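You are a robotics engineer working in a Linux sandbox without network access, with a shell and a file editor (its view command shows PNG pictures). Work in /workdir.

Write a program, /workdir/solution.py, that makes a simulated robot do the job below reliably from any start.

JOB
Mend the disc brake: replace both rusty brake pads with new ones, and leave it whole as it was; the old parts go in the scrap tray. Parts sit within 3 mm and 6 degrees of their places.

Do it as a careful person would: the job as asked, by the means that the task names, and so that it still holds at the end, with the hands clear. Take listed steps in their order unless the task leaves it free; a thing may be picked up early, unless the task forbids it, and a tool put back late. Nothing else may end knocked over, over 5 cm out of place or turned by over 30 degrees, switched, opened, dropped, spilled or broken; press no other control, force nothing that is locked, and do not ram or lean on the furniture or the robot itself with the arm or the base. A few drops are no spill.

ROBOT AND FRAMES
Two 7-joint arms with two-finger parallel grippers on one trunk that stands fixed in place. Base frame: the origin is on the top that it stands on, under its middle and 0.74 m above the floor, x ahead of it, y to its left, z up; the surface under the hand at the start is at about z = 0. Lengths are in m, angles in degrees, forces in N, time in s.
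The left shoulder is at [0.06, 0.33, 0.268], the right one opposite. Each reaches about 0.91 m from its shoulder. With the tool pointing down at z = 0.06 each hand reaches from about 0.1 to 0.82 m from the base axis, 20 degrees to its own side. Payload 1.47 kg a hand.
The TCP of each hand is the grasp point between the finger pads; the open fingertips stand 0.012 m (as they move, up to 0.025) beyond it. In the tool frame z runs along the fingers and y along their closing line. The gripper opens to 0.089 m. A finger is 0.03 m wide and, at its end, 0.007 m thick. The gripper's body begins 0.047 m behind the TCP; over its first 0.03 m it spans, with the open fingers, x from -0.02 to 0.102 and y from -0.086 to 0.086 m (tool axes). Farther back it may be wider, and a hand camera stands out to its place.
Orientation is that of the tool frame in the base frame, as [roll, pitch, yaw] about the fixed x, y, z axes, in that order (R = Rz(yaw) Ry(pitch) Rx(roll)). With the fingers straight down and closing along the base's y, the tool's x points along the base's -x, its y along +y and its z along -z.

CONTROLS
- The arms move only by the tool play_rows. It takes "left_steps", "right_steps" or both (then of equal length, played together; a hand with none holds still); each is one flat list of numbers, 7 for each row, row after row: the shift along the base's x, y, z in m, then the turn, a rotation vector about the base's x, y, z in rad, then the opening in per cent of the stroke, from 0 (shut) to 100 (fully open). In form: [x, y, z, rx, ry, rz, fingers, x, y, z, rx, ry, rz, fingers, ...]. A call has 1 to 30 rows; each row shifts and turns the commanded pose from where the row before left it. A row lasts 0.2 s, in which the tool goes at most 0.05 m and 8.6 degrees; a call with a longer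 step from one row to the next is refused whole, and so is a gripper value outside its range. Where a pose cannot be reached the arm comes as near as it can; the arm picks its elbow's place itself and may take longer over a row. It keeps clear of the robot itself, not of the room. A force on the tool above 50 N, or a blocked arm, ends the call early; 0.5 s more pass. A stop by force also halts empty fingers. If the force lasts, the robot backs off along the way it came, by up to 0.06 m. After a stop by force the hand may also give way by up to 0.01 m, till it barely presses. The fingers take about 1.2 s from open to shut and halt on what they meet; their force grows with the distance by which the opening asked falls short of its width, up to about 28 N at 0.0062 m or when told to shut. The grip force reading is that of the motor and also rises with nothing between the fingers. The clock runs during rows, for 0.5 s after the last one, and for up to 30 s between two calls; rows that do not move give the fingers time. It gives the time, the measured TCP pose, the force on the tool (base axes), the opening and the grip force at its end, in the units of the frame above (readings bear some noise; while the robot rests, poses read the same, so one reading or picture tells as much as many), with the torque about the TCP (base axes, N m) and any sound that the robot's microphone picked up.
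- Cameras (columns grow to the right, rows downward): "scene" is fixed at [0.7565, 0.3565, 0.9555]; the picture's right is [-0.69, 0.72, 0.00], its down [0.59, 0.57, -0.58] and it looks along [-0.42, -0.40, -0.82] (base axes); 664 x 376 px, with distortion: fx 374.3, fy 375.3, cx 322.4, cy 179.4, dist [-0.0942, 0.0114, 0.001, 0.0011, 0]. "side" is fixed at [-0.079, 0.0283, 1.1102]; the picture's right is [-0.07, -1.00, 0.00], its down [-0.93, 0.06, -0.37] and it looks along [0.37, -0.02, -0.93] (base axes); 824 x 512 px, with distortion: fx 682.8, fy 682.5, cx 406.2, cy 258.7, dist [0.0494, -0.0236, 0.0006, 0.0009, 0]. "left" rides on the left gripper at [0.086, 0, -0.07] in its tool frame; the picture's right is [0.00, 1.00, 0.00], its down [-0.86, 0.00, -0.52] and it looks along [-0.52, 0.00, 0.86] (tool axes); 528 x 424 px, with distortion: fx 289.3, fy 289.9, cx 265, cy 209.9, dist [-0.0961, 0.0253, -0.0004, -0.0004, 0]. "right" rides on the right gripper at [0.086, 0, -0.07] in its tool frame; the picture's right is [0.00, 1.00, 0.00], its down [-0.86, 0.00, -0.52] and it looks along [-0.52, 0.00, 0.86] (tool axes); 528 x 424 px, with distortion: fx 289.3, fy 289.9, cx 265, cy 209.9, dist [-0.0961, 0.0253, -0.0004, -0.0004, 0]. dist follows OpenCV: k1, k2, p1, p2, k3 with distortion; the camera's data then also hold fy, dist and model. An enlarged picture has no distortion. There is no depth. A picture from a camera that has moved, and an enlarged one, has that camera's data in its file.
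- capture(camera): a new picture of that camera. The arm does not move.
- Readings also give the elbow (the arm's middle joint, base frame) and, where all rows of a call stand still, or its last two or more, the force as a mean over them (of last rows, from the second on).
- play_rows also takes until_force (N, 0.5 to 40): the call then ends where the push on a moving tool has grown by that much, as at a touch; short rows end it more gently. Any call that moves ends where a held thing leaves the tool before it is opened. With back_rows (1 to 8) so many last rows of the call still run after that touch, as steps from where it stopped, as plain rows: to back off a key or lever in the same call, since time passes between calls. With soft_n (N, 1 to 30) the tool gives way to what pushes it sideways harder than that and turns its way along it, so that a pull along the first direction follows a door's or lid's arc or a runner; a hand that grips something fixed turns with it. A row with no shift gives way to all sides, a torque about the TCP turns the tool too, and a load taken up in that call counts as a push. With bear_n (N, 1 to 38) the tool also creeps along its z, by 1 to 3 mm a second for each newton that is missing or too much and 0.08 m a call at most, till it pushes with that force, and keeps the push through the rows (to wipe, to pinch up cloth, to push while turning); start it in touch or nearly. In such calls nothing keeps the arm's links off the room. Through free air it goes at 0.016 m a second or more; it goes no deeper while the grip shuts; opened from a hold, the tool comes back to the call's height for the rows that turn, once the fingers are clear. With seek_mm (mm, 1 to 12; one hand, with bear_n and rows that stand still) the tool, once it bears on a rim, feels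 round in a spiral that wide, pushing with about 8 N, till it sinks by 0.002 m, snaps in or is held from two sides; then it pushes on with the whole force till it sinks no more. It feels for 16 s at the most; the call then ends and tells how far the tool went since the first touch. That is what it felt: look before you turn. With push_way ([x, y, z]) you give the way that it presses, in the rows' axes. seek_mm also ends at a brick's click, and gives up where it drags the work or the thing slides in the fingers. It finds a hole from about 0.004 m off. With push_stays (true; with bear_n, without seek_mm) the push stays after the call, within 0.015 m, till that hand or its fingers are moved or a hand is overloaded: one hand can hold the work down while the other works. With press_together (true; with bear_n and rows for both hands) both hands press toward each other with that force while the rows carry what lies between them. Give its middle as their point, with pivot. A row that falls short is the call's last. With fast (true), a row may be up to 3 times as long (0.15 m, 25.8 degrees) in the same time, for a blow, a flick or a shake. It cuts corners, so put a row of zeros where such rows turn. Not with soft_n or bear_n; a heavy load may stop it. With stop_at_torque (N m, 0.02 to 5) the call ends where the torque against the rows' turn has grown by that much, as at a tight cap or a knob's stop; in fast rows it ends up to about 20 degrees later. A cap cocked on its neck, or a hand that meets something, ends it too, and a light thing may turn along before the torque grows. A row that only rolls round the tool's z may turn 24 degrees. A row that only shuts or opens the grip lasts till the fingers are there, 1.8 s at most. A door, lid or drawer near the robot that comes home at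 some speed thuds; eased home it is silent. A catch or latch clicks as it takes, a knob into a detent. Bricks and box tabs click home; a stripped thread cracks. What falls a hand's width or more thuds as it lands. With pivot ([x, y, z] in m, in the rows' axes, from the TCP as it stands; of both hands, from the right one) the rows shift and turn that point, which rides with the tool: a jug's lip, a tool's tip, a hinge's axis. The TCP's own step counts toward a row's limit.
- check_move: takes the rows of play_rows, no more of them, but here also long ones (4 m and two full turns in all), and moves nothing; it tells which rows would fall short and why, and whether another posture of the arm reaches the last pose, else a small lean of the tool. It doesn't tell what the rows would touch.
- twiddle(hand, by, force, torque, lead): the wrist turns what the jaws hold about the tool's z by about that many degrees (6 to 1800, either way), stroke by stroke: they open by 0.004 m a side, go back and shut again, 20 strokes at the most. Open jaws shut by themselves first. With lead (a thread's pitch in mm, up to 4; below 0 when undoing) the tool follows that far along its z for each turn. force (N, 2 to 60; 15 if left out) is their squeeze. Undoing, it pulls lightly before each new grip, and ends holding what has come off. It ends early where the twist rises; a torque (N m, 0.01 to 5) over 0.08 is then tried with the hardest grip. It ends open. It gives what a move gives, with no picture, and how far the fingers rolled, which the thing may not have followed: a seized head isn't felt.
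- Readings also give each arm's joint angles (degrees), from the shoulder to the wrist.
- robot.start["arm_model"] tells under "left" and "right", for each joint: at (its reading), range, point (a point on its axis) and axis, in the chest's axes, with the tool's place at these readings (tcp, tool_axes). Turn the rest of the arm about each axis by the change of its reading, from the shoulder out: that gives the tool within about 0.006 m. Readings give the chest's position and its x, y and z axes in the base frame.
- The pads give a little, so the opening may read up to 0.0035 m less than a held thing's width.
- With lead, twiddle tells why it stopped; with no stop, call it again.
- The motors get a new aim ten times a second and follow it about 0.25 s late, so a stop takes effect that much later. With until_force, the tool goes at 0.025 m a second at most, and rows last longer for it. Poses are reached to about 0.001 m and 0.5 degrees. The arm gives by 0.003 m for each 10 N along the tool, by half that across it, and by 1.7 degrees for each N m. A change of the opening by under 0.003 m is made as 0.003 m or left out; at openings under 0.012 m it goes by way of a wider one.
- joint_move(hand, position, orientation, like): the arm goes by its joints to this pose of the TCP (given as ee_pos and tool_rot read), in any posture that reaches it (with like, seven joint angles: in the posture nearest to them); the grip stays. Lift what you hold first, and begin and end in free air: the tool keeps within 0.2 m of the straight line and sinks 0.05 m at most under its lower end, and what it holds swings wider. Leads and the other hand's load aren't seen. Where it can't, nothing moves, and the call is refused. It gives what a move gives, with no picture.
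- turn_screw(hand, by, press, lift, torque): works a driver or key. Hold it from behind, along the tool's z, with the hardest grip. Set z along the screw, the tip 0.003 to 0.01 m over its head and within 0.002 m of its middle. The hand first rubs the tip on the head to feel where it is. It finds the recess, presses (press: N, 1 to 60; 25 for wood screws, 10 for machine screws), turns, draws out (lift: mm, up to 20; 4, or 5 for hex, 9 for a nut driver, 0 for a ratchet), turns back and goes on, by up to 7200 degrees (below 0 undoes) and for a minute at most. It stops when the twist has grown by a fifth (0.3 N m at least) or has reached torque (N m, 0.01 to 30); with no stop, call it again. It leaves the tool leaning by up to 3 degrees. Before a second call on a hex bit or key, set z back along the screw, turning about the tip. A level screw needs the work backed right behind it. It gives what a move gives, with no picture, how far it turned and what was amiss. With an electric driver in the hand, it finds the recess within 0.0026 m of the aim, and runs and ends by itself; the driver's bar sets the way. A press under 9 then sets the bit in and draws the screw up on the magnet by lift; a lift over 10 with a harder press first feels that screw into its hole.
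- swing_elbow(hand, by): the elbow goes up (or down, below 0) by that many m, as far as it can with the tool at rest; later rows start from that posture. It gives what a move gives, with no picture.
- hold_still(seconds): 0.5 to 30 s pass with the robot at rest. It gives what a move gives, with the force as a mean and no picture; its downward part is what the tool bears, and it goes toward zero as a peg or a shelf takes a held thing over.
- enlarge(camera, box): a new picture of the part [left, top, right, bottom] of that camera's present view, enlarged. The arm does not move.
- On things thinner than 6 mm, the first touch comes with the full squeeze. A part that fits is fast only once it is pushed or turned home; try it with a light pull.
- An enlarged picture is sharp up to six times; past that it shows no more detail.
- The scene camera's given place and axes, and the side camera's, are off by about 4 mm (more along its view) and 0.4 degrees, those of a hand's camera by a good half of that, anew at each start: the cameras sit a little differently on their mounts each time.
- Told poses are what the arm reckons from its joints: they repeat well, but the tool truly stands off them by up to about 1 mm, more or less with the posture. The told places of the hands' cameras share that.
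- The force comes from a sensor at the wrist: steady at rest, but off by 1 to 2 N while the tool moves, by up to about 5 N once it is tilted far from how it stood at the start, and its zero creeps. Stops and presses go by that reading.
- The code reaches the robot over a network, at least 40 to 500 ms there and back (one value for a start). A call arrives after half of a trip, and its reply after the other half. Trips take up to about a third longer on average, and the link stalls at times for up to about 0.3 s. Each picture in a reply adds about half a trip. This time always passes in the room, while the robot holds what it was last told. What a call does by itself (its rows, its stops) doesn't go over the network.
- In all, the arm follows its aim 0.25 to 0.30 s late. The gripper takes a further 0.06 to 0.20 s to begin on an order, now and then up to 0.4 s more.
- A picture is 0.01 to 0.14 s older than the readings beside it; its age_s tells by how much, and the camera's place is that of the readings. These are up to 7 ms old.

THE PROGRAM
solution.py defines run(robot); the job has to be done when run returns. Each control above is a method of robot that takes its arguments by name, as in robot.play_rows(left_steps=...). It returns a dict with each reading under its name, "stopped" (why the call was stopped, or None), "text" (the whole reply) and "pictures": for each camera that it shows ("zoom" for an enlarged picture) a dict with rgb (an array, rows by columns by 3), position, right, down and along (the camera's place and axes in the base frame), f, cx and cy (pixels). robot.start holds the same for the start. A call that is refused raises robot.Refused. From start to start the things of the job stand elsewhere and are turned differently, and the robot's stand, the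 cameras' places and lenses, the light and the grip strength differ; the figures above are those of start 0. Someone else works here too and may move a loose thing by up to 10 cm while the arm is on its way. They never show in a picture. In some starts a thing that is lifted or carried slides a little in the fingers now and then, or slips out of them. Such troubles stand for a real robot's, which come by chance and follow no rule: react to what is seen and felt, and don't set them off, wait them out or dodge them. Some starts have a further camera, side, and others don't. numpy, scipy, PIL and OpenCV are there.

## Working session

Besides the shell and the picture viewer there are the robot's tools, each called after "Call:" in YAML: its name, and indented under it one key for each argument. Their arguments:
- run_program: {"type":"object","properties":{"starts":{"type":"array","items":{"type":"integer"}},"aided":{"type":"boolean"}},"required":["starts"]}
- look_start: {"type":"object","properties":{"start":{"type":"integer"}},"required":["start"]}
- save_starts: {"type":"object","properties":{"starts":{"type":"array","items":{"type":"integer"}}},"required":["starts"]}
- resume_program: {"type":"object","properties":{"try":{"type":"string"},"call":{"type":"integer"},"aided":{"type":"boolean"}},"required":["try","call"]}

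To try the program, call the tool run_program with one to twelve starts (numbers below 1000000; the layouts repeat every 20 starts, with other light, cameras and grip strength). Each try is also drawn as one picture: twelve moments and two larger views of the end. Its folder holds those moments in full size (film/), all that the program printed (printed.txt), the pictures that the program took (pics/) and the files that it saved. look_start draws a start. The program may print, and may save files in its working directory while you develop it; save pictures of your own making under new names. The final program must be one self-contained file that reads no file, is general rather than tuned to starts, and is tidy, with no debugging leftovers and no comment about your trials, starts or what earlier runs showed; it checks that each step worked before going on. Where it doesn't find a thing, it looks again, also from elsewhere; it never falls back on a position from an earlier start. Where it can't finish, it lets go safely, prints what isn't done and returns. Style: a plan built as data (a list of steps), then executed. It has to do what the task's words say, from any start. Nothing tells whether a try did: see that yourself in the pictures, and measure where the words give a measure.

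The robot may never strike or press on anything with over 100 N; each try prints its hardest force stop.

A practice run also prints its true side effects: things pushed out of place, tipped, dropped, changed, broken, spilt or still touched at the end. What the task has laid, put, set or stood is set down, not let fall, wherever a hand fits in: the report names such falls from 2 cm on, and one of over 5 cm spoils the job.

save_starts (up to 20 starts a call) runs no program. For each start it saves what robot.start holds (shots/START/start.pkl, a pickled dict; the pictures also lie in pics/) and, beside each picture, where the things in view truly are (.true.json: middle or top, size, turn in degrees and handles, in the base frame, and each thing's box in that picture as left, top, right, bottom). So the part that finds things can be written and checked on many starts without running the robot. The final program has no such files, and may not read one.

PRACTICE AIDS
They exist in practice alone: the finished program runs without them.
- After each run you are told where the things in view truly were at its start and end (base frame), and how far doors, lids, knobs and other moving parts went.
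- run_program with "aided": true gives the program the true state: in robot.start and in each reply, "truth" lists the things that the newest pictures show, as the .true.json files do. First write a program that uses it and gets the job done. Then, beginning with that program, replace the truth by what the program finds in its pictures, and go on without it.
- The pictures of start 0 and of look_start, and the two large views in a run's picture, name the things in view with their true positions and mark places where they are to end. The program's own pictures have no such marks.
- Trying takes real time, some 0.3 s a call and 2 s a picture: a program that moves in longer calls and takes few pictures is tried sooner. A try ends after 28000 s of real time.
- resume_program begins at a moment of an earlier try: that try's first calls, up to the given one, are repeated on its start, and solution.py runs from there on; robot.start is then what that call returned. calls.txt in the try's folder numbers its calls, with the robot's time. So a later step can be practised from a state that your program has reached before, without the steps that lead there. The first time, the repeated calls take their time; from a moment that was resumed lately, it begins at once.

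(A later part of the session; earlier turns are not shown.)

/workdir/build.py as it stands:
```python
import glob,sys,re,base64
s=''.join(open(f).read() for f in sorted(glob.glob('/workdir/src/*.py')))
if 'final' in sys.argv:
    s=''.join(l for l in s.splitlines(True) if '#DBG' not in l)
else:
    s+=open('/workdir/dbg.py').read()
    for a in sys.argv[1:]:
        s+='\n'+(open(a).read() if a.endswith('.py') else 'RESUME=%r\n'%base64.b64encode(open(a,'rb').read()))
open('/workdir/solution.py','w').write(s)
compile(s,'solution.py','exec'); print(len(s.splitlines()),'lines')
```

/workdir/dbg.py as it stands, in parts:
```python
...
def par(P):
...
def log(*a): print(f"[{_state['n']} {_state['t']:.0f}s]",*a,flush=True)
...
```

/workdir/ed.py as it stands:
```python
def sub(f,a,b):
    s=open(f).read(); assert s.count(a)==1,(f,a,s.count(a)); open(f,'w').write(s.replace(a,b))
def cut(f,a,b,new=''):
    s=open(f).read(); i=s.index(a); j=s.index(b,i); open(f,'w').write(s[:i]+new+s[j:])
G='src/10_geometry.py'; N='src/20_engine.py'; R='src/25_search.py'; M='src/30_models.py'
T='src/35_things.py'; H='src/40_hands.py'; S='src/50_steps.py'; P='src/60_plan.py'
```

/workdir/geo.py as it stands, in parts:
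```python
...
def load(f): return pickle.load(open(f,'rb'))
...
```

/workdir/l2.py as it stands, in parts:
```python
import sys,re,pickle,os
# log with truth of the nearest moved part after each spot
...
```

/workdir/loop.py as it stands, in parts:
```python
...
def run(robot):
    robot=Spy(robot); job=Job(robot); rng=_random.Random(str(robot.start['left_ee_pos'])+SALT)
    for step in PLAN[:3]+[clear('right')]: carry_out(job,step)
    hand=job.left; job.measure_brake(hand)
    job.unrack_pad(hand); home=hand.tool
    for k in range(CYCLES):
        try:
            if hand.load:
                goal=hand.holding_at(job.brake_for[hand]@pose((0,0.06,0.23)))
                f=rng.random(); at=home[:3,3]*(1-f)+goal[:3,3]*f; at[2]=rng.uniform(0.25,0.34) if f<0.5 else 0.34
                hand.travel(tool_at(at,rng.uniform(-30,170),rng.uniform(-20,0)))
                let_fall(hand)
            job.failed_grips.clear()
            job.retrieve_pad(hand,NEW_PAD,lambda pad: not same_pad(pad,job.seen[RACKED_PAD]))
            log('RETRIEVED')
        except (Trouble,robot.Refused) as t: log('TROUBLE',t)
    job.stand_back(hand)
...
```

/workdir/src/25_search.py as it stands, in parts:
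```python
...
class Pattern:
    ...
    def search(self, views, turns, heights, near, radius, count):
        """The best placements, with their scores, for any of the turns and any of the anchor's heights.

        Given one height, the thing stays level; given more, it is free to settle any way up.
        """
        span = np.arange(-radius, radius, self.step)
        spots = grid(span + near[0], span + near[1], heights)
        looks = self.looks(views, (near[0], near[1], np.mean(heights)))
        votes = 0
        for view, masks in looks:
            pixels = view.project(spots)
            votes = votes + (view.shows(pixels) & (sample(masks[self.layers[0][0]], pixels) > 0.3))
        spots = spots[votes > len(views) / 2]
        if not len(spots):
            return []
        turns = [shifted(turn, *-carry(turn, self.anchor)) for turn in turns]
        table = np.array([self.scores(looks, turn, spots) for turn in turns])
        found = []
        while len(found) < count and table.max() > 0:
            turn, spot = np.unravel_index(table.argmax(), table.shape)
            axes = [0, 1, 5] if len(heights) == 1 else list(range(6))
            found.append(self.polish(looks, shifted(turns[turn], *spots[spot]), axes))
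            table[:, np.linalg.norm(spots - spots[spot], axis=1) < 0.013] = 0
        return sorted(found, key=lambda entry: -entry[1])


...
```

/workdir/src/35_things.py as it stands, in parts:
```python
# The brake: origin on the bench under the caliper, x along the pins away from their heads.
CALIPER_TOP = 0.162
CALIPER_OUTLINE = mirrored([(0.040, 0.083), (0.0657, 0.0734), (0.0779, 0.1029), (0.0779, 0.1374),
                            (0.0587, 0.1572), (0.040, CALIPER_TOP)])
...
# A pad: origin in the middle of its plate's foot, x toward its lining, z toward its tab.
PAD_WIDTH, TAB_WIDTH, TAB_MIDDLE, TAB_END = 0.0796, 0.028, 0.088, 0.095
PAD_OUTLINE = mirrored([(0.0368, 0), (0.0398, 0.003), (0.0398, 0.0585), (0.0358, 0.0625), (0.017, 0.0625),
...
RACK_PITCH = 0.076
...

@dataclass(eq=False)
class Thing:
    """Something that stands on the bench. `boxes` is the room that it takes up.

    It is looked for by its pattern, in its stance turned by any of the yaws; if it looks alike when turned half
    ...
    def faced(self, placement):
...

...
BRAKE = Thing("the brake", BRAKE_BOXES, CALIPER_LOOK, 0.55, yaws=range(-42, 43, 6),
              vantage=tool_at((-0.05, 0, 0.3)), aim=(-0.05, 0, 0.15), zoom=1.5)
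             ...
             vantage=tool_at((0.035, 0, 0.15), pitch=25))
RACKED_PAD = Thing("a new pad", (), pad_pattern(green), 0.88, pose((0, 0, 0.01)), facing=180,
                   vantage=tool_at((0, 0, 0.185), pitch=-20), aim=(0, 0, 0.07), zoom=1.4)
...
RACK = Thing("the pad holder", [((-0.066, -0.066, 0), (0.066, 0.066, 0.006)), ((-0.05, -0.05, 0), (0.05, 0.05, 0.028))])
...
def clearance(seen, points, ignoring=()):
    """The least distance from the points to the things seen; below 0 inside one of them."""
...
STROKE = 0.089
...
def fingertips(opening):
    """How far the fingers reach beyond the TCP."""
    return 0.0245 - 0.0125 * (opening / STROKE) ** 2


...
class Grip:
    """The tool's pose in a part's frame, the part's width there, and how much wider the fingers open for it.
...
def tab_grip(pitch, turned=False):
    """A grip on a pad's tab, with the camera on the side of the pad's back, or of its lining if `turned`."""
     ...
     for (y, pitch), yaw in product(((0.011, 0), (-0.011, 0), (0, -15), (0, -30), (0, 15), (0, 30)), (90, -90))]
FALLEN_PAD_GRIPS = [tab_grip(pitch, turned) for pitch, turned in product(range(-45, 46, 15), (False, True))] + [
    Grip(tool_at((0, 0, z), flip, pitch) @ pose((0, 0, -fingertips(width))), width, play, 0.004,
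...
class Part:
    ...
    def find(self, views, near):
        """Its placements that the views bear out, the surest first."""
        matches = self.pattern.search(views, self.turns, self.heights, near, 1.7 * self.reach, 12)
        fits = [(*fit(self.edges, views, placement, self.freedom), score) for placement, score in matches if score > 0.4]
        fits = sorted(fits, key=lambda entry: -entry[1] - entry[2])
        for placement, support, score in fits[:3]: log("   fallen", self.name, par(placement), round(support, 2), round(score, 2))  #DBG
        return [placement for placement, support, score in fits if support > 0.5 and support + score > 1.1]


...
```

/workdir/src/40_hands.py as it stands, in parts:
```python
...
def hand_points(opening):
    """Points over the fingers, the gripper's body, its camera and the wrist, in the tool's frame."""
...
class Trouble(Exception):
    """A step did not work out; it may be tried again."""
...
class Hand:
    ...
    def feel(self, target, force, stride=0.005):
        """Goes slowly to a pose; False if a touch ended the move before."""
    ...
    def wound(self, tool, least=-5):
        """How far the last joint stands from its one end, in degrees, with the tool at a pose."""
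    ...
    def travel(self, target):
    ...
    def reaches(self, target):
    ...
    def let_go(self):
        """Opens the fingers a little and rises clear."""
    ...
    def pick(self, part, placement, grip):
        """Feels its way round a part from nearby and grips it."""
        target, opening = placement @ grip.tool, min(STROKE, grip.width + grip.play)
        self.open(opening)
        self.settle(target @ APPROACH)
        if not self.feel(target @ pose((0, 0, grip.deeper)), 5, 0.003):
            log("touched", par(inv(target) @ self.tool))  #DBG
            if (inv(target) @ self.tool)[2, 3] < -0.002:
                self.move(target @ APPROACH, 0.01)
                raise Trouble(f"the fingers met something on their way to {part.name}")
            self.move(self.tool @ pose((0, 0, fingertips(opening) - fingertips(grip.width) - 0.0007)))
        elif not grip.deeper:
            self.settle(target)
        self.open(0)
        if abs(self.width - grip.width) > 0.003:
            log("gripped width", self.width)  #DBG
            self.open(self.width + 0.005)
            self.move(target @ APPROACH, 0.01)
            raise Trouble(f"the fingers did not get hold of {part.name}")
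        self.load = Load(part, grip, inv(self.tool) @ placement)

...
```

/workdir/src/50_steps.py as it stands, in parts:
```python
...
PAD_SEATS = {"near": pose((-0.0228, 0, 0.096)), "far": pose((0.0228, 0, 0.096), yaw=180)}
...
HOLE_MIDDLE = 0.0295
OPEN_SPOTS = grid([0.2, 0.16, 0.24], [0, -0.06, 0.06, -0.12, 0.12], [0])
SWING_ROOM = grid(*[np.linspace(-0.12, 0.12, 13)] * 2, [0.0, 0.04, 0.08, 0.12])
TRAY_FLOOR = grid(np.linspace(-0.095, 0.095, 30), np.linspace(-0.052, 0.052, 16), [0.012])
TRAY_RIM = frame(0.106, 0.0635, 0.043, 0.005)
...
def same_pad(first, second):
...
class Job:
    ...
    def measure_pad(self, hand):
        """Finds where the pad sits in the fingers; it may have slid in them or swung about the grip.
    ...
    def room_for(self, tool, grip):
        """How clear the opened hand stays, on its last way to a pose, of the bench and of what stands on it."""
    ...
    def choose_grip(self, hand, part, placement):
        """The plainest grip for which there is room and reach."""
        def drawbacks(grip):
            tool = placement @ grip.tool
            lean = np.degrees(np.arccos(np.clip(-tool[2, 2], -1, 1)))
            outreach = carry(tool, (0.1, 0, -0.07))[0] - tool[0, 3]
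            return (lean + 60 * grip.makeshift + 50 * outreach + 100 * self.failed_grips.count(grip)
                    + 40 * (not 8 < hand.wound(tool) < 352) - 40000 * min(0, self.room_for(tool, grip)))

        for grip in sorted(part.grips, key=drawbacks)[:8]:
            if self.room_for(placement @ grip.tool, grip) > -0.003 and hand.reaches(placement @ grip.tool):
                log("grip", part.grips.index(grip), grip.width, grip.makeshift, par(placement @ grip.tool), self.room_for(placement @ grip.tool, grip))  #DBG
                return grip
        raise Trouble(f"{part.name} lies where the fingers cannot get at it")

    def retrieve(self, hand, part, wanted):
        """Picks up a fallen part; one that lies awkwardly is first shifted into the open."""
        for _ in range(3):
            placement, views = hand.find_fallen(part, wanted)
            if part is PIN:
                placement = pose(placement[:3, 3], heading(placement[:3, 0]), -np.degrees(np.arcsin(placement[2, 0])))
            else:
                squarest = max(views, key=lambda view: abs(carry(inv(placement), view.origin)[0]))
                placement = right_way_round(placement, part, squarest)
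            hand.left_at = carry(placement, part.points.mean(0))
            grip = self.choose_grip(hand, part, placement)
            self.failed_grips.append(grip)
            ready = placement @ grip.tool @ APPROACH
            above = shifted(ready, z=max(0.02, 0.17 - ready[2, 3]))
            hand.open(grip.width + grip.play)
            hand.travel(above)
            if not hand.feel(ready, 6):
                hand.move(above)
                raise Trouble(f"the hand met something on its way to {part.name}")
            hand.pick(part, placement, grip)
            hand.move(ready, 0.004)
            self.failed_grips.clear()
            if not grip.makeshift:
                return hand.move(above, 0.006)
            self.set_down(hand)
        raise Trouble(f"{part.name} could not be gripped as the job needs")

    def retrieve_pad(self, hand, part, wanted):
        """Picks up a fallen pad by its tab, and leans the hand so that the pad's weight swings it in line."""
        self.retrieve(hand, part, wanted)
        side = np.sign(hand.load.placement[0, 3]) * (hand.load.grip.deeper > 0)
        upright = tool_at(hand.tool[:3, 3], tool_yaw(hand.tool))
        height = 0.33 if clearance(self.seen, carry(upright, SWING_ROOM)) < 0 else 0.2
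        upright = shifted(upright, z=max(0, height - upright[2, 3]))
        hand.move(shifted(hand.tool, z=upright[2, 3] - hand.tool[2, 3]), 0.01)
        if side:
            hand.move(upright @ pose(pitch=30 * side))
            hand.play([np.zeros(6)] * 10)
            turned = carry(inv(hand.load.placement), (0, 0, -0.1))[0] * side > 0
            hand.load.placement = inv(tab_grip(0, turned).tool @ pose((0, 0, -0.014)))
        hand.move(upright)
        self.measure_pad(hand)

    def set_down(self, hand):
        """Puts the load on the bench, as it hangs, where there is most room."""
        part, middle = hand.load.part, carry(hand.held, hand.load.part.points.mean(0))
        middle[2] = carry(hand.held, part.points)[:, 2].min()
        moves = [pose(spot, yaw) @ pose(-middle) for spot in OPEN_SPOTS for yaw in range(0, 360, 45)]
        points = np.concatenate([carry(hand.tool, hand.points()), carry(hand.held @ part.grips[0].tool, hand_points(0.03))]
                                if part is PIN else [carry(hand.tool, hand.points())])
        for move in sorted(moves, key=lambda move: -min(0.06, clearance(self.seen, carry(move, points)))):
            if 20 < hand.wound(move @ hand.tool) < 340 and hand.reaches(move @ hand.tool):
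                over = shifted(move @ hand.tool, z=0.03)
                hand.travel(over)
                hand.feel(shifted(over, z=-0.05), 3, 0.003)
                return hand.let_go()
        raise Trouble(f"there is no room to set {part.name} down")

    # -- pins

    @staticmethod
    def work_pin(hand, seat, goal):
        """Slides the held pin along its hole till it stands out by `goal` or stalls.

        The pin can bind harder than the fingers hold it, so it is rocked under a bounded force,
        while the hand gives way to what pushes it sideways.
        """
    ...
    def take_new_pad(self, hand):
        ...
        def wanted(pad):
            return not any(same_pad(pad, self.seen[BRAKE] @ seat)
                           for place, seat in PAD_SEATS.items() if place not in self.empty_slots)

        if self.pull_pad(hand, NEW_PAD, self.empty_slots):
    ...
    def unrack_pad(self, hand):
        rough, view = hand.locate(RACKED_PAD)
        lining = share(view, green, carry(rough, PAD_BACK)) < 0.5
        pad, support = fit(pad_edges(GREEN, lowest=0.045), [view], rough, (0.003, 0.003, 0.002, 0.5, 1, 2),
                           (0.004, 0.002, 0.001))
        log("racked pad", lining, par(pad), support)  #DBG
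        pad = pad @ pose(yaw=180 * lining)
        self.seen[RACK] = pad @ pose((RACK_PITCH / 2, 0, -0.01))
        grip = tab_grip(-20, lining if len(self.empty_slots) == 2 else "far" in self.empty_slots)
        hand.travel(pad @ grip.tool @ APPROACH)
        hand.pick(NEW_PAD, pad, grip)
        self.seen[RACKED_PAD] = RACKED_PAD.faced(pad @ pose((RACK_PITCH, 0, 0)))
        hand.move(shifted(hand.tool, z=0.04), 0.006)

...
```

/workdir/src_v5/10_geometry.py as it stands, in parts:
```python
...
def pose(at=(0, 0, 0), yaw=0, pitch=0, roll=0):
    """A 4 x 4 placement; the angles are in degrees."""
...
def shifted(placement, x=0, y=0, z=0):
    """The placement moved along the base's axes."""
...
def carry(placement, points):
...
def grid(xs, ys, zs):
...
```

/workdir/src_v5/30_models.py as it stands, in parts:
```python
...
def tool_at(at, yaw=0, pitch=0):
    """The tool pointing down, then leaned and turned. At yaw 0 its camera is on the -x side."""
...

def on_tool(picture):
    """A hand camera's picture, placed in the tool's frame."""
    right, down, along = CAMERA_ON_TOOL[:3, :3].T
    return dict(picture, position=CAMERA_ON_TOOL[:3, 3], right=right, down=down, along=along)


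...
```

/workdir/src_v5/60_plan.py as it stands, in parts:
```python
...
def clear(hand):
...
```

View /workdir/runs/026_start12/film.png

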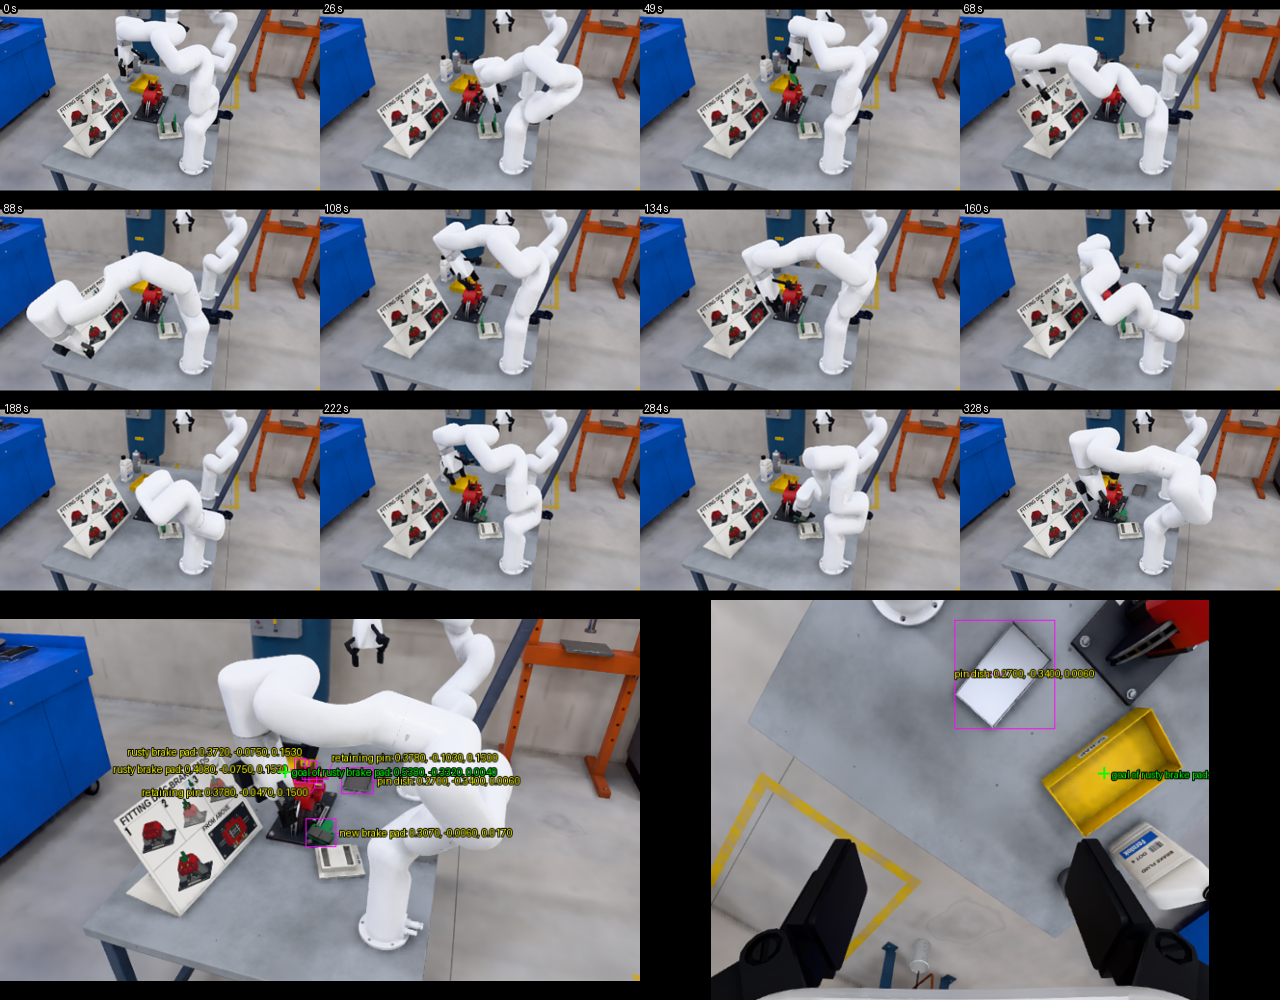

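```bash
cd /workdir && python3 - <<'E'
from ed import *
sub(T,'return 0.0245 - 0.0125 * (opening / STROKE) ** 2','return np.sqrt(0.055 ** 2 - (opening / 2 - 0.009) ** 2) - 0.03')
sub(T,'"""How far the fingers reach beyond the TCP."""','"""How far the fingers, which swing on links, reach beyond the TCP."""')
sub(T,'TAB_MIDDLE, TAB_END = 0.0796, 0.028, 0.088, 0.095','TAB_MIDDLE, TAB_NECK = 0.0796, 0.028, 0.088, 0.082')
cut(T,'FALLEN_PAD_GRIPS =','\n\n@dataclass(eq=False)\nclass Part','''FALLEN_PAD_GRIPS = [tab_grip(pitch, turned) for pitch, turned in product(range(-30, 31, 15), (False, True))] + [
    Grip(tool_at((0, 0, z), flip, pitch) @ pose((0, 0, -fingertips(width))), width, play, 0.004,
         makeshift=z != TAB_NECK or not 45 <= pitch <= 105)
    for (z, width, play), flip, pitch in product(
        ((TAB_NECK, TAB_WIDTH, 0.016), (0.104, TAB_WIDTH, 0.012), (0.035, PAD_WIDTH, 0.009), (0.012, PAD_WIDTH, 0.009)),
        (0, 180), range(-165, 181, 15))]
''')
sub(T,'''        return [placement for placement, support, score in fits if support > 0.5 and support + score > 1.1]
''','''        found = []
        for placement, support, _ in fits:
            middles = [carry(other, self.pattern.anchor) for other in (placement, *found)]
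            if support > 0.65 and all(np.linalg.norm(middle - middles[0]) > 0.03 for middle in middles[1:]):
                found.append(placement)
        return found
''')
sub(T,'RACKED_PAD = Thing("a new pad", (), pad_pattern','RACKED_PAD = Thing("a new pad", [((-0.008, -0.04, 0), (0.008, 0.04, 0.063)), ((-0.003, -0.014, 0), (0.003, 0.014, 0.114))],\n                   pad_pattern')
sub(H,'fingertips(grip.width) - 0.0007','fingertips(grip.width) - 0.0003')
cut(S,'        def drawbacks(grip):','    def retrieve(self','''        def drawbacks(grip):
            tool = placement @ grip.tool
            outreach = carry(tool, (0.1, 0, -0.07))[0] - tool[0, 3]
            return (lean(tool) + 40 * grip.makeshift + 50 * outreach + 100 * self.failed_grips.count(grip)
                    + 40 * (not 8 < hand.wound(tool) < 352) + 20000 * max(0, 0.002 - self.room_for(tool, grip)))

        for grip in sorted((grip for grip in part.grips if lean(placement @ grip.tool) < 62), key=drawbacks):
            if self.room_for(placement @ grip.tool, grip) > -0.003 and hand.reaches(placement @ grip.tool):
                log("grip", part.grips.index(grip), grip.width, grip.makeshift, par(placement @ grip.tool), self.room_for(placement @ grip.tool, grip))  #DBG
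                return grip
        raise Trouble(f"{part.name} lies where the fingers cannot get at it")

''')
sub(M,'''def on_tool(picture):''','''def lean(tool):
    return np.degrees(np.arccos(np.clip(-tool[2, 2], -1, 1)))


def on_tool(picture):''')
cut(S,'    def retrieve_pad(self','    # -- pins','''    def retrieve_pad(self, hand, part, wanted):
        """Picks up a fallen pad by its tab, so that it hangs from the fingers."""
        self.retrieve(hand, part, wanted)
        if lean(inv(hand.load.placement)) > 40:
            self.straighten_pad(hand)

    def straighten_pad(self, hand):
        """Swings a pad that was gripped crosswise in line with the fingers, with its foot on the caliper's side."""
        gripped = inv(hand.load.placement)
        turned = gripped[1, 1] < 0
        wall = self.seen[BRAKE] @ pose((0, -hand.outward * CALIPER_SIDE, 0.125), 90 * hand.outward)

        def swung(pitch, gap=0.0):
            pad = wall @ pose((-gap, 0, 0), pitch=-8 - 0.4 * pitch) @ pose((-0.0025 if turned else -0.0125, 0, 0))
            return pad @ tool_at((0, 0, TAB_NECK), pitch=pitch) @ pose((0, 0, 0.003 - fingertips(TAB_WIDTH)))

        hand.travel(swung(lean(gripped), 0.015))
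        for pitch in np.linspace(lean(gripped), 0, 6):
            hand.feel(swung(pitch), 12)
        hand.load.placement = inv(tab_grip(0, turned).tool)
        hand.move(shifted(swung(0, 0.01), z=0.07), 0.015)
        self.measure_pad(hand)  #DBG

    def set_down(self, hand):
        """Puts the load on the bench, as it hangs, where there is most room to grip it afresh."""
        part, body = hand.load.part, carry(hand.held, hand.load.part.points)
        underside = np.append(body.mean(0)[:2], body[:, 2].min())
        regrip = min((hand.held @ grip.tool for grip in part.grips if not grip.makeshift), key=lean)
        points = np.concatenate([carry(hand.tool, hand.points()), carry(regrip, hand_points(0.04))])
        moves = [pose(spot, yaw) @ pose(-underside) for spot in OPEN_SPOTS for yaw in range(0, 360, 45)]
        for move in sorted(moves, key=lambda move: -min(0.03, clearance(self.seen, carry(move, points)))):
            if all(20 < hand.wound(move @ tool) < 340 and hand.reaches(move @ tool) for tool in (hand.tool, regrip)):
                over = shifted(move @ hand.tool, z=0.03)
                hand.travel(over)
                hand.feel(shifted(over, z=-0.05), 3, 0.003)
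                return hand.let_go()
        raise Trouble(f"there is no room to set {part.name} down")

''')
sub(S,'OPEN_SPOTS = grid([0.2, 0.16, 0.24], [0, -0.06, 0.06, -0.12, 0.12], [0])\nSWING_ROOM = grid(*[np.linspace(-0.12, 0.12, 13)] * 2, [0.0, 0.04, 0.08, 0.12])\n','OPEN_SPOTS = grid([0.22, 0.18, 0.14], [0, -0.04, 0.04, -0.08, 0.08], [0])\n')
sub(T,'CALIPER_TOP = 0.162\n','CALIPER_TOP, CALIPER_SIDE = 0.162, 0.0779\n')
sub(T,'(0.0779, 0.1029), (0.0779, 0.1374),','(CALIPER_SIDE, 0.1029), (CALIPER_SIDE, 0.1374),')
sub(S,'''            return not any(same_pad(pad, self.seen[BRAKE] @ seat)
                           for place, seat in PAD_SEATS.items() if place not in self.empty_slots)
''','''            seated = [self.seen[BRAKE] @ seat for place, seat in PAD_SEATS.items() if place not in self.empty_slots]
            racked = [self.seen[RACKED_PAD]] if RACKED_PAD in self.seen else []
            return not any(same_pad(pad, other) for other in seated + racked)
''')
sub(S,'''        self.seen[RACK] = pad @ pose((RACK_PITCH / 2, 0, -0.01))
''','')
sub(S,'''        self.seen[RACKED_PAD] = RACKED_PAD.faced(pad @ pose((RACK_PITCH, 0, 0)))
''','''        del self.seen[RACKED_PAD]
        if RACK not in self.seen:
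            self.seen[RACKED_PAD] = RACKED_PAD.faced(pad @ pose((RACK_PITCH, 0, 0)))
        self.seen[RACK] = pad @ pose((RACK_PITCH / 2, 0, -0.01))
''')
sub('loop.py','            job.failed_grips.clear()\n','')
E
python3 build.py loop.py
```

```text
1544 lines
```

Call:
run_program:
  starts: [0,3,5,8,9,14]
  aided: true

```text
start 0: the program crashed; ended at 183 s after 118 calls; force stops 0; side effects: none; picture: runs/027_start0/film.png
truly, at the start (base frame, m): new brake pad middle [0.278, 0.202, 0.067], turned -108.0 degrees; new brake pad middle [0.341, 0.181, 0.067], turned 72.0 degrees; retaining pin middle [0.378, -0.047, 0.15], turned -90.0 degrees; retaining pin middle [0.378, -0.103, 0.15], turned -90.0 degrees; rusty brake pad middle [0.372, -0.075, 0.153], turned -90.0 degrees; rusty brake pad middle [0.408, -0.075, 0.153], turned 90.0 degrees; scrap tray inside top [0.436, -0.372, 0.004], turned -95.0 degrees; pin dish middle [0.27, -0.34, 0.006], turned -90.0 degrees; scrap tray middle [0.436, -0.372, 0.023], turned -95.0 degrees; leaflet middle [0.61, 0.217, 0.133], turned -74.0 degrees
truly, at the end (base frame, m): new brake pad middle [0.292, -0.044, 0.009], turned -136.0 degrees; new brake pad middle [0.344, 0.18, 0.067], turned 71.0 degrees; retaining pin middle [0.378, -0.047, 0.15], turned -90.0 degrees; retaining pin middle [0.378, -0.103, 0.15], turned -90.0 degrees; rusty brake pad middle [0.372, -0.075, 0.153], turned -90.0 degrees; rusty brake pad middle [0.408, -0.075, 0.153], turned 90.0 degrees; scrap tray inside top [0.436, -0.372, 0.004], turned -95.0 degrees; pad holder middle [0.304, 0.193, 0.014], turned -109.0 degrees; pin dish middle [0.27, -0.34, 0.006], turned -90.0 degrees; scrap tray middle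 [0.436, -0.372, 0.023], turned -95.0 degrees
Traceback (most recent call last):
  File "solution.py", line 1543, in run
    job.stand_back(hand)
    ~~~~~~~~~~~~~~^^^^^^
  File "solution.py", line 1356, in stand_back
    self.set_down(hand)
    ~~~~~~~~~~~~~^^^^^^
  File "solution.py", line 1157, in set_down
    hand.travel(over)
    ~~~~~~~~~~~^^^^^^
  File "solution.py", line 790, in travel
    self.move(tool, spin=spin)
    ~~~~~~~~~^^^^^^^^^^^^^^^^^
  File "solution.py", line 748, in move
    if not self.play(self.rows_to(target, stride, spin)):
           ~~~~~~~~~^^^^^^^^^^^^^^^^^^^^^^^^^^^^^^^^^^^^
  File "solution.py", line 738, in play
    raise Trouble(f"{part.name} slipped out of the fingers")
<run_path>.Trouble: a new pad slipped out of the fingers

start 3: the program ran to its end; ended at 404 s after 309 calls; force stops 0; side effects: bp pad0 was dropped, not set down; picture: runs/027_start3/film.png
truly, at the start (base frame, m): new brake pad middle [0.239, 0.283, 0.067], turned -97.0 degrees; new brake pad middle [0.305, 0.275, 0.067], turned 83.0 degrees; retaining pin middle [0.328, 0.053, 0.15], turned -90.0 degrees; retaining pin middle [0.328, -0.003, 0.15], turned -90.0 degrees; rusty brake pad middle [0.322, 0.025, 0.153], turned -90.0 degrees; rusty brake pad middle [0.358, 0.025, 0.153], turned 90.0 degrees; scrap tray inside top [0.418, -0.277, 0.004], turned -104.0 degrees; scrap tray middle [0.418, -0.277, 0.023], turned -104.0 degrees; pad holder middle [0.265, 0.28, 0.014], turned -97.0 degrees; pin dish middle [0.22, -0.24, 0.006], turned -90.0 degrees; leaflet middle [0.532, 0.385, 0.133], turned -69.0 degrees; brake fluid bottle middle [0.66, -0.295, 0.109], turned -98.0 degrees
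truly, at the end (base frame, m): new brake pad middle [0.132, -0.071, 0.008], turned 90.0 degrees; new brake pad middle [0.305, 0.275, 0.067], turned 83.0 degrees; retaining pin middle [0.328, 0.053, 0.15], turned -90.0 degrees; retaining pin middle [0.328, -0.003, 0.15], turned -90.0 degrees; rusty brake pad middle [0.322, 0.025, 0.153], turned -90.0 degrees; rusty brake pad middle [0.358, 0.025, 0.153], turned 90.0 degrees; scrap tray inside top [0.418, -0.277, 0.004], turned -104.0 degrees; leaflet middle [0.532, 0.385, 0.133], turned -69.0 degrees; pad holder middle [0.265, 0.28, 0.014], turned -97.0 degrees

start 5: the program ran to its end; ended at 395 s after 244 calls; force stops 0; side effects: bp pad0 was dropped, not set down; picture: runs/027_start5/film.png
truly, at the start (base frame, m): new brake pad middle [0.201, 0.245, 0.067], turned -80.0 degrees; new brake pad middle [0.266, 0.256, 0.067], turned 100.0 degrees; retaining pin middle [0.378, 0.053, 0.15], turned -90.0 degrees; retaining pin middle [0.378, -0.003, 0.15], turned -90.0 degrees; rusty brake pad middle [0.372, 0.025, 0.153], turned -90.0 degrees; rusty brake pad middle [0.408, 0.025, 0.153], turned 90.0 degrees; scrap tray inside top [0.495, -0.268, 0.004], turned -51.0 degrees; pad holder middle [0.226, 0.249, 0.014], turned -80.0 degrees
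truly, at the end (base frame, m): new brake pad middle [0.139, -0.027, 0.008], turned -4.0 degrees; new brake pad middle [0.251, 0.01, 0.008], turned 101.0 degrees; retaining pin middle [0.378, 0.053, 0.15], turned -90.0 degrees; retaining pin middle [0.378, -0.003, 0.15], turned -90.0 degrees; rusty brake pad middle [0.372, 0.025, 0.153], turned -90.0 degrees; rusty brake pad middle [0.408, 0.025, 0.153], turned 90.0 degrees; scrap tray inside top [0.495, -0.268, 0.004], turned -51.0 degrees; leaflet middle [0.552, 0.365, 0.133], turned -79.0 degrees

start 8: the program ran to its end; ended at 319 s after 225 calls; force stops 0; side effects: bp pad1 was dropped, not set down; bp pad0 was dropped, not set down; picture: runs/027_start8/film.png
truly, at the start (base frame, m): new brake pad middle [0.222, 0.266, 0.067], turned -113.0 degrees; new brake pad middle [0.283, 0.24, 0.067], turned 67.0 degrees; retaining pin middle [0.378, 0.053, 0.15], turned -90.0 degrees; retaining pin middle [0.378, -0.003, 0.15], turned -90.0 degrees; rusty brake pad middle [0.372, 0.025, 0.153], turned -90.0 degrees; rusty brake pad middle [0.408, 0.025, 0.153], turned 90.0 degrees; scrap tray inside top [0.421, -0.313, 0.004], turned -83.0 degrees; leaflet middle [0.615, 0.347, 0.133], turned -92.0 degrees; pad holder middle [0.246, 0.255, 0.014], turned -113.0 degrees
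truly, at the end (base frame, m): new brake pad middle [0.173, 0.349, 0.013], turned -113.0 degrees; new brake pad middle [0.001, 0.126, 0.008], turned 94.0 degrees; retaining pin middle [0.378, 0.053, 0.15], turned -90.0 degrees; retaining pin middle [0.378, -0.003, 0.15], turned -90.0 degrees; rusty brake pad middle [0.372, 0.025, 0.153], turned -90.0 degrees; rusty brake pad middle [0.408, 0.025, 0.153], turned 90.0 degrees; scrap tray inside top [0.421, -0.313, 0.004], turned -83.0 degrees

start 9: the program ran to its end; ended at 427 s after 256 calls; force stops 0; side effects: bp pad0 was dropped, not set down; picture: runs/027_start9/film.png
truly, at the start (base frame, m): new brake pad middle [0.291, 0.283, 0.067], turned -115.0 degrees; new brake pad middle [0.351, 0.255, 0.067], turned 65.0 degrees; retaining pin middle [0.328, 0.003, 0.15], turned -90.0 degrees; retaining pin middle [0.328, -0.053, 0.15], turned -90.0 degrees; rusty brake pad middle [0.322, -0.025, 0.153], turned -90.0 degrees; rusty brake pad middle [0.358, -0.025, 0.153], turned 90.0 degrees; scrap tray inside top [0.435, -0.313, 0.004], turned -61.0 degrees; pad holder middle [0.315, 0.272, 0.014], turned -115.0 degrees; leaflet middle [0.567, 0.335, 0.133], turned -90.0 degrees; scrap tray middle [0.435, -0.313, 0.023], turned -61.0 degrees
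truly, at the end (base frame, m): new brake pad middle [0.137, 0.082, 0.057], turned -90.0 degrees; new brake pad middle [0.351, 0.255, 0.067], turned 65.0 degrees; retaining pin middle [0.328, 0.003, 0.15], turned -90.0 degrees; retaining pin middle [0.328, -0.053, 0.15], turned -90.0 degrees; rusty brake pad middle [0.322, -0.025, 0.153], turned -90.0 degrees; rusty brake pad middle [0.358, -0.025, 0.153], turned 90.0 degrees; scrap tray inside top [0.435, -0.313, 0.004], turned -61.0 degrees

start 14: the program crashed; ended at 485 s after 369 calls; force stops 0; side effects: bp pad0 is still touched; bp pad0 was dropped, not set down; picture: runs/027_start14/film.png
truly, at the start (base frame, m): new brake pad middle [0.28, 0.275, 0.067], turned -105.0 degrees; new brake pad middle [0.343, 0.257, 0.067], turned 75.0 degrees; retaining pin middle [0.378, 0.053, 0.15], turned -90.0 degrees; retaining pin middle [0.378, -0.003, 0.15], turned -90.0 degrees; rusty brake pad middle [0.372, 0.025, 0.153], turned -90.0 degrees; rusty brake pad middle [0.408, 0.025, 0.153], turned 90.0 degrees; scrap tray inside top [0.433, -0.277, 0.004], turned -107.0 degrees; pad holder middle [0.305, 0.268, 0.014], turned -105.0 degrees
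truly, at the end (base frame, m): new brake pad middle [0.392, -0.073, 0.216], turned 1.0 degrees; new brake pad middle [0.344, 0.258, 0.067], turned 75.0 degrees; retaining pin middle [0.378, 0.053, 0.15], turned -90.0 degrees; retaining pin middle [0.378, -0.003, 0.15], turned -90.0 degrees; rusty brake pad middle [0.372, 0.025, 0.153], turned -90.0 degrees; rusty brake pad middle [0.408, 0.025, 0.153], turned 90.0 degrees; scrap tray inside top [0.433, -0.277, 0.004], turned -107.0 degrees; scrap tray middle [0.433, -0.277, 0.023], turned -107.0 degrees; pin dish middle [0.27, -0.24, 0.006], turned -90.0 degrees; brake fluid bottle middle [0.71, -0.295, 0.109], turned -98.0 degrees; pad holder middle [0.305, 0.268, 0.014], turned -105.0 degrees
Traceback (most recent call last):
  File "solution.py", line 1543, in run
    job.stand_back(hand)
    ~~~~~~~~~~~~~~^^^^^^
  File "solution.py", line 1356, in stand_back
    self.set_down(hand)
    ~~~~~~~~~~~~~^^^^^^
  File "solution.py", line 1160, in set_down
    raise Trouble(f"there is no room to set {part.name} down")
<run_path>.Trouble: there is no room to set a new pad down
```

```bash
cd /workdir && for s in 0 3 5 ; do echo "#### $s"; python3 l2.py 027_start$s DROPPED | grep -v "touched\|does not sit" | cut -c1-170; done; grep -h "dropped" runs/027_start*/printed.txt | head
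```

```text
#### 0
[28 43s] DROPPED a new pad [298. 138.3 189. 0.6 -16.9 -91.1]
[44 61s] spot [0.153 0.062 0.02 ] 3 T [([0.148, 0.059, 0.008], 131.0, 90), ([0.345, 0.18, 0.067], 71.0, 5)]
[44 61s] fallen a new pad [103.8 23. 3.2 119.5 89.1 160.1] 1.0 0.85
[45 61s] grip 27 0.028 False [ 166.4 76.2 27.3 -179.2 0.4 40.6] 0.005
[66 110s] pad in hand [-6.6 0.6 -6.7 -0.5 1.7 -0.2] [ 387.6 -180. 188.7 -0.1 -6.5 89.9] tool [ 3.4 -1.5 107.8 179.5 1.7 -179.8] 0.924
[66 110s] RETRIEVED
[67 112s] short [ 388.9 -188.8 345. 179.6 8.2 -89.9] [ 388.3 -188.8 327.9 -180. 8. -90.3] [57.8, 51.7, 8.2, 21.7, -11.0, 113.8, -30.9]
[67 112s] TROUBLE the left arm fell short of its aim
[68 113s] short [ 388.3 -188.8 345. -180. 8. -90.3] [ 388.2 -188.6 330. -180. 7.9 -90.3] [57.7, 51.2, 8.1, 22.2, -10.8, 113.6, -30.9]
[68 113s] TROUBLE the left arm fell short of its aim
[71 118s] DROPPED a new pad [361.8 73.9 234.2 -0.4 -10.7 -3. ]
[89 131s] spot [0.492 0.127 0.02 ] 3 T [([0.495, 0.133, 0.008], 39.0, 90), ([0.345, 0.18, 0.067], 71.0, 5)]
[89 131s] fallen a new pad [ 457.8 176.8 3.9 -126.7 88.8 -177.3] 1.0 0.84
[90 131s] grip 27 0.028 False [510.4 113.4 27.6 179. 0.7 -50.6] 0.005
[112 175s] pad in hand [-5.8 0.9 -7.5 0. 1.1 -0.2] [ 387.1 -179.8 187.5 0.1 -7. 89.8] tool [ 3.7 -0.9 108.6 -180. 1.1 -179.8] 0.931
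[112 175s] RETRIEVED
[113 176s] short [ 388.2 -189.3 345. 179.9 8.1 -90. ] [ 388.9 -188.8 326.8 179.9 8. -90. ] [62.4, 53.5, -16.3, 19.1, 9.0, 114.8, -34.8]
[113 176s] TROUBLE the left arm fell short of its aim
[117 181s] STOP r17 the held thing left the tool; the commanded pose is now the measured one [([0.211, 0.006, 0.283], [0.1, -0.1, -0.2], 0.0)]
[118 182s] LOST a new pad [219.5 0.9 175.4 0.3 -7. -45.2] r17 the held thing left the tool; the commanded pose is now the measured one
#### 3
[32 46s] DROPPED a new pad [308. 154.3 239.8 0.3 -2.1 -47.3]
[48 66s] spot [0.245 0.187 0.02 ] 3 T [([0.248, 0.183, 0.019], -138.0, 91)]
[48 66s] fallen a new pad [ 287.8 142.9 16.4 -146.7 86.9 -13.7] 1.0 0.85
[50 66s] grip 123 0.079 True [263.1 168.6 30.4 178.3 2.6 133. ] 0.003
[66 104s] STOP r4 the held thing left the tool; the commanded pose is now the measured one [([0.260, 0.170, 0.205], [0.4, 0.1, 0.1], 0.064)]
[67 105s] LOST a new pad [284.2 146. 194.6 147.2 -86.6 165.5] r4 the held thing left the tool; the commanded pose is now the measured one
[67 105s] TROUBLE a new pad slipped out of the fingers
[81 124s] spot [0.239 0.182 0.02 ] 3 T [([0.241, 0.178, 0.019], -133.0, 91)]
[81 124s] fallen a new pad [ 283.6 140.3 15.1 -138.5 86.9 -0.8] 1.0 0.85
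[82 124s] grip 27 0.028 False [221.7 195.5 36.5 177.9 2.3 137.7] 0.003
[102 171s] pad in hand [-3.1 -0.1 -1.8 -0.6 5.2 -0.2] [340.4 -77.8 194.6 -0.3 -2.9 90.1] tool [ -6.3 -1. 102.6 179.4 5.2 -179.8] 0.868
[102 171s] RETRIEVED
[105 176s] DROPPED a new pad [272.7 199.4 239.6 -0.2 -8.5 129.7]
[121 194s] spot [0.317 0.295 0.02 ] 3 T [([-0.023, -0.086, 0.008], 50.0, 90)]
[121 194s] fallen a new pad [309.2 275.7 9.7 0.1 -0.4 172.3] 0.75 0.69
[134 208s] spot [ 0.04 -0.089 0.02 ] 3 T [([-0.023, -0.086, 0.008], 50.0, 90)]
[134 208s] fallen a new pad [ 22. -122.6 13.7 -139. 88.6 1.4] 0.9 0.79
[191 208s] TROUBLE a new pad lies where the fingers cannot get at it
[206 241s] spot [ 0.032 -0.09 0.02 ] 3 T [([-0.023, -0.086, 0.008], 50.0, 90)]
[206 241s] fallen a new pad [ 22. -122.5 14.8 -140.3 88.2 0.3] 0.86 0.74
[213 241s] grip 195 0.079 True [ 12.3 -114.9 30. 178.9 1.4 140.5] 0.018
[231 281s] STOP r12 touch [([0.158, -0.078, 0.026], [0.2, 0.2, -2.9], 0.08)]
[249 296s] spot [ 0.139 -0.094 0.02 ] 3 T [([0.113, -0.083, 0.008], 95.0, 90)]
[249 296s] fallen a new pad [170.7 -77.5 12.1 141.4 89.4 -33.3] 1.0 0.85
[250 296s] grip 51 0.028 False [ 88.9 -85.1 36.2 -179.6 0.5 -174.6] 0.014
[266 337s] STOP r3 touch [([0.339, -0.095, 0.211], [0.0, -0.7, -3.2], 0.027)]
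[268 340s] STOP r3 touch [([0.340, -0.092, 0.222], [-0.2, -0.8, -2.5], 0.027)]
[274 347s] pad in hand [ -10.5 1.4 11.2 0.5 -7.3 -179.4] [342.7 -53.7 209.1 0.7 -15.7 90.8] tool [ 1. 2.3 90.4 -179.4 -7.3 179.3] 0.248
[295 372s] spot [ 0.155 -0.079 0.02 ] 3 T [([0.134, -0.072, 0.008], 91.0, 90)]
[295 372s] fallen a new pad [192.3 -69.7 12.2 104.9 89.4 -73.4] 1.0 0.87
[296 372s] grip 51 0.028 False [ 110.3 -72. 36.8 -179.5 0.1 -178.2] 0.015
[306 397s] STOP r8 the held thing left the tool; the commanded pose is now the measured one [([0.109, -0.072, 0.063], [0.0, -0.4, -0.2], 0.0)]
[307 398s] LOST a new pad [192.1 -71. 42.4 93.6 89.2 -85. ] r8 the held thing left the tool; the commanded pose is now the measured one
[307 398s] TROUBLE a new pad slipped out of the fingers
#### 5
[28 42s] DROPPED a new pad [342.9 122.5 240.2 -0.5 -6.4 -55.4]
[44 60s] spot [0.313 0.132 0.02 ] 3 T [([0.329, 0.158, 0.022], -43.0, 81)]
[44 60s] fallen a new pad [289.2 116.3 21.1 -60. 75.2 -12.9] 0.99 0.86
[45 60s] grip 50 0.028 False [341.9 182.8 55.6 167.1 7.3 44.6] 0.004
[68 112s] pad in hand [ 3.7 -0.5 -1.9 0.3 -3.4 0. ] [388.2 -69.3 195.6 0.2 4.7 -90. ] tool [ 2.5 1.2 102.9 179.7 3.4 -0. ] 0.865
[68 112s] RETRIEVED
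[71 118s] DROPPED a new pad [329.7 142.1 237.9 0.4 2. 173.3]
[87 134s] spot [0.229 0.003 0.02 ] 3 T [([0.217, 0.017, 0.008], 71.0, 90)]
[87 134s] fallen a new pad [270.5 -1.5 13.4 134.8 88.8 -64.5] 1.0 0.87
[88 134s] grip 51 0.028 False [ 192.9 26. 37. -179.2 0.8 160.8] 0.010
[99 161s] STOP r12 the held thing left the tool; the commanded pose is now the measured one [([0.193, 0.025, 0.076], [-0.1, 0.0, -0.7], 0.0)]
[100 162s] LOST a new pad [270.7 -2.5 57. 130.5 89.1 -68.8] r12 the held thing left the tool; the commanded pose is now the measured one
[100 162s] TROUBLE a new pad slipped out of the fingers
[114 175s] spot [ 0.224 -0.002 0.02 ] 3 T [([0.214, 0.017, 0.008], 72.0, 90)]
[114 175s] fallen a new pad [267.8 -0.8 12.9 105. 89.2 -93.2] 1.0 0.86
[115 175s] grip 50 0.028 False [ 183.9 27.1 36.6 -179.2 15.2 162. ] 0.012
[135 220s] pad in hand [ 1.3 -0.4 1.6 0.1 -5.3 0. ] [388.5 -67.9 199.1 -0.3 2.7 -90.1] tool [ 7.8 0.6 99.1 179.9 5.3 -0.1] 0.858
[135 220s] RETRIEVED
[138 226s] DROPPED a new pad [237.6 230.2 183.6 0.1 13.5 -65.3]
[154 243s] spot [0.292 0.268 0.02 ] 3 T [([0.364, 0.184, 0.018], 1.0, 79), ([0.275, 0.258, 0.067], 100.0, 11)]
[154 243s] fallen a new pad [362.4 237.6 3.2 -2.1 78.8 -91.1] 0.96 0.8
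[155 243s] grip 136 0.079 True [ 363.1 202.2 25.5 -179.6 -3.8 90.9] -0.001
[169 276s] STOP r4 the held thing left the tool; the commanded pose is now the measured one [([0.320, 0.161, 0.204], [0.4, 0.0, -0.4], 0.049)]
[170 277s] LOST a new pad [334. 193.1 186.3 -0.5 -79.1 65.6] r4 the held thing left the tool; the commanded pose is now the measured one
[170 277s] TROUBLE a new pad slipped out of the fingers
[184 293s] spot [0.345 0.178 0.02 ] 3 T [([0.344, 0.185, 0.018], -4.0, 79), ([0.275, 0.258, 0.067], 100.0, 11)]
[184 293s] fallen a new pad [347.7 239.4 4.3 2.7 79.9 -91.3] 1.0 0.86
[185 293s] grip 38 0.028 True [342.5 169.3 41.1 179.5 25.1 85.7] -0.000
[192 318s] STOP r15 touch [([0.342, 0.169, 0.039], [-0.3, -0.4, 0.3], 0.043)]
[201 333s] STOP r13 touch [([0.136, -0.040, 0.042], [-0.1, 0.0, -2.8], 0.027)]
[218 356s] spot [0.300 0.306 0.02 ] 3 T [([0.139, -0.027, 0.008], -4.0, 90), ([0.275, 0.258, 0.067], 100.0, 11)]
[218 356s] fallen a new pad [268.1 256.1 9.8 -0.2 11.2 10.2] 0.84 0.64
[219 356s] grip 3 0.028 False [ 283.9 259.4 109.1 -179.8 3.8 -169.7] 0.003
[233 378s] RETRIEVED
[239 387s] STOP r7 touch [([0.194, 0.003, 0.113], [0.1, 0.1, -2.9], 0.027)]
```

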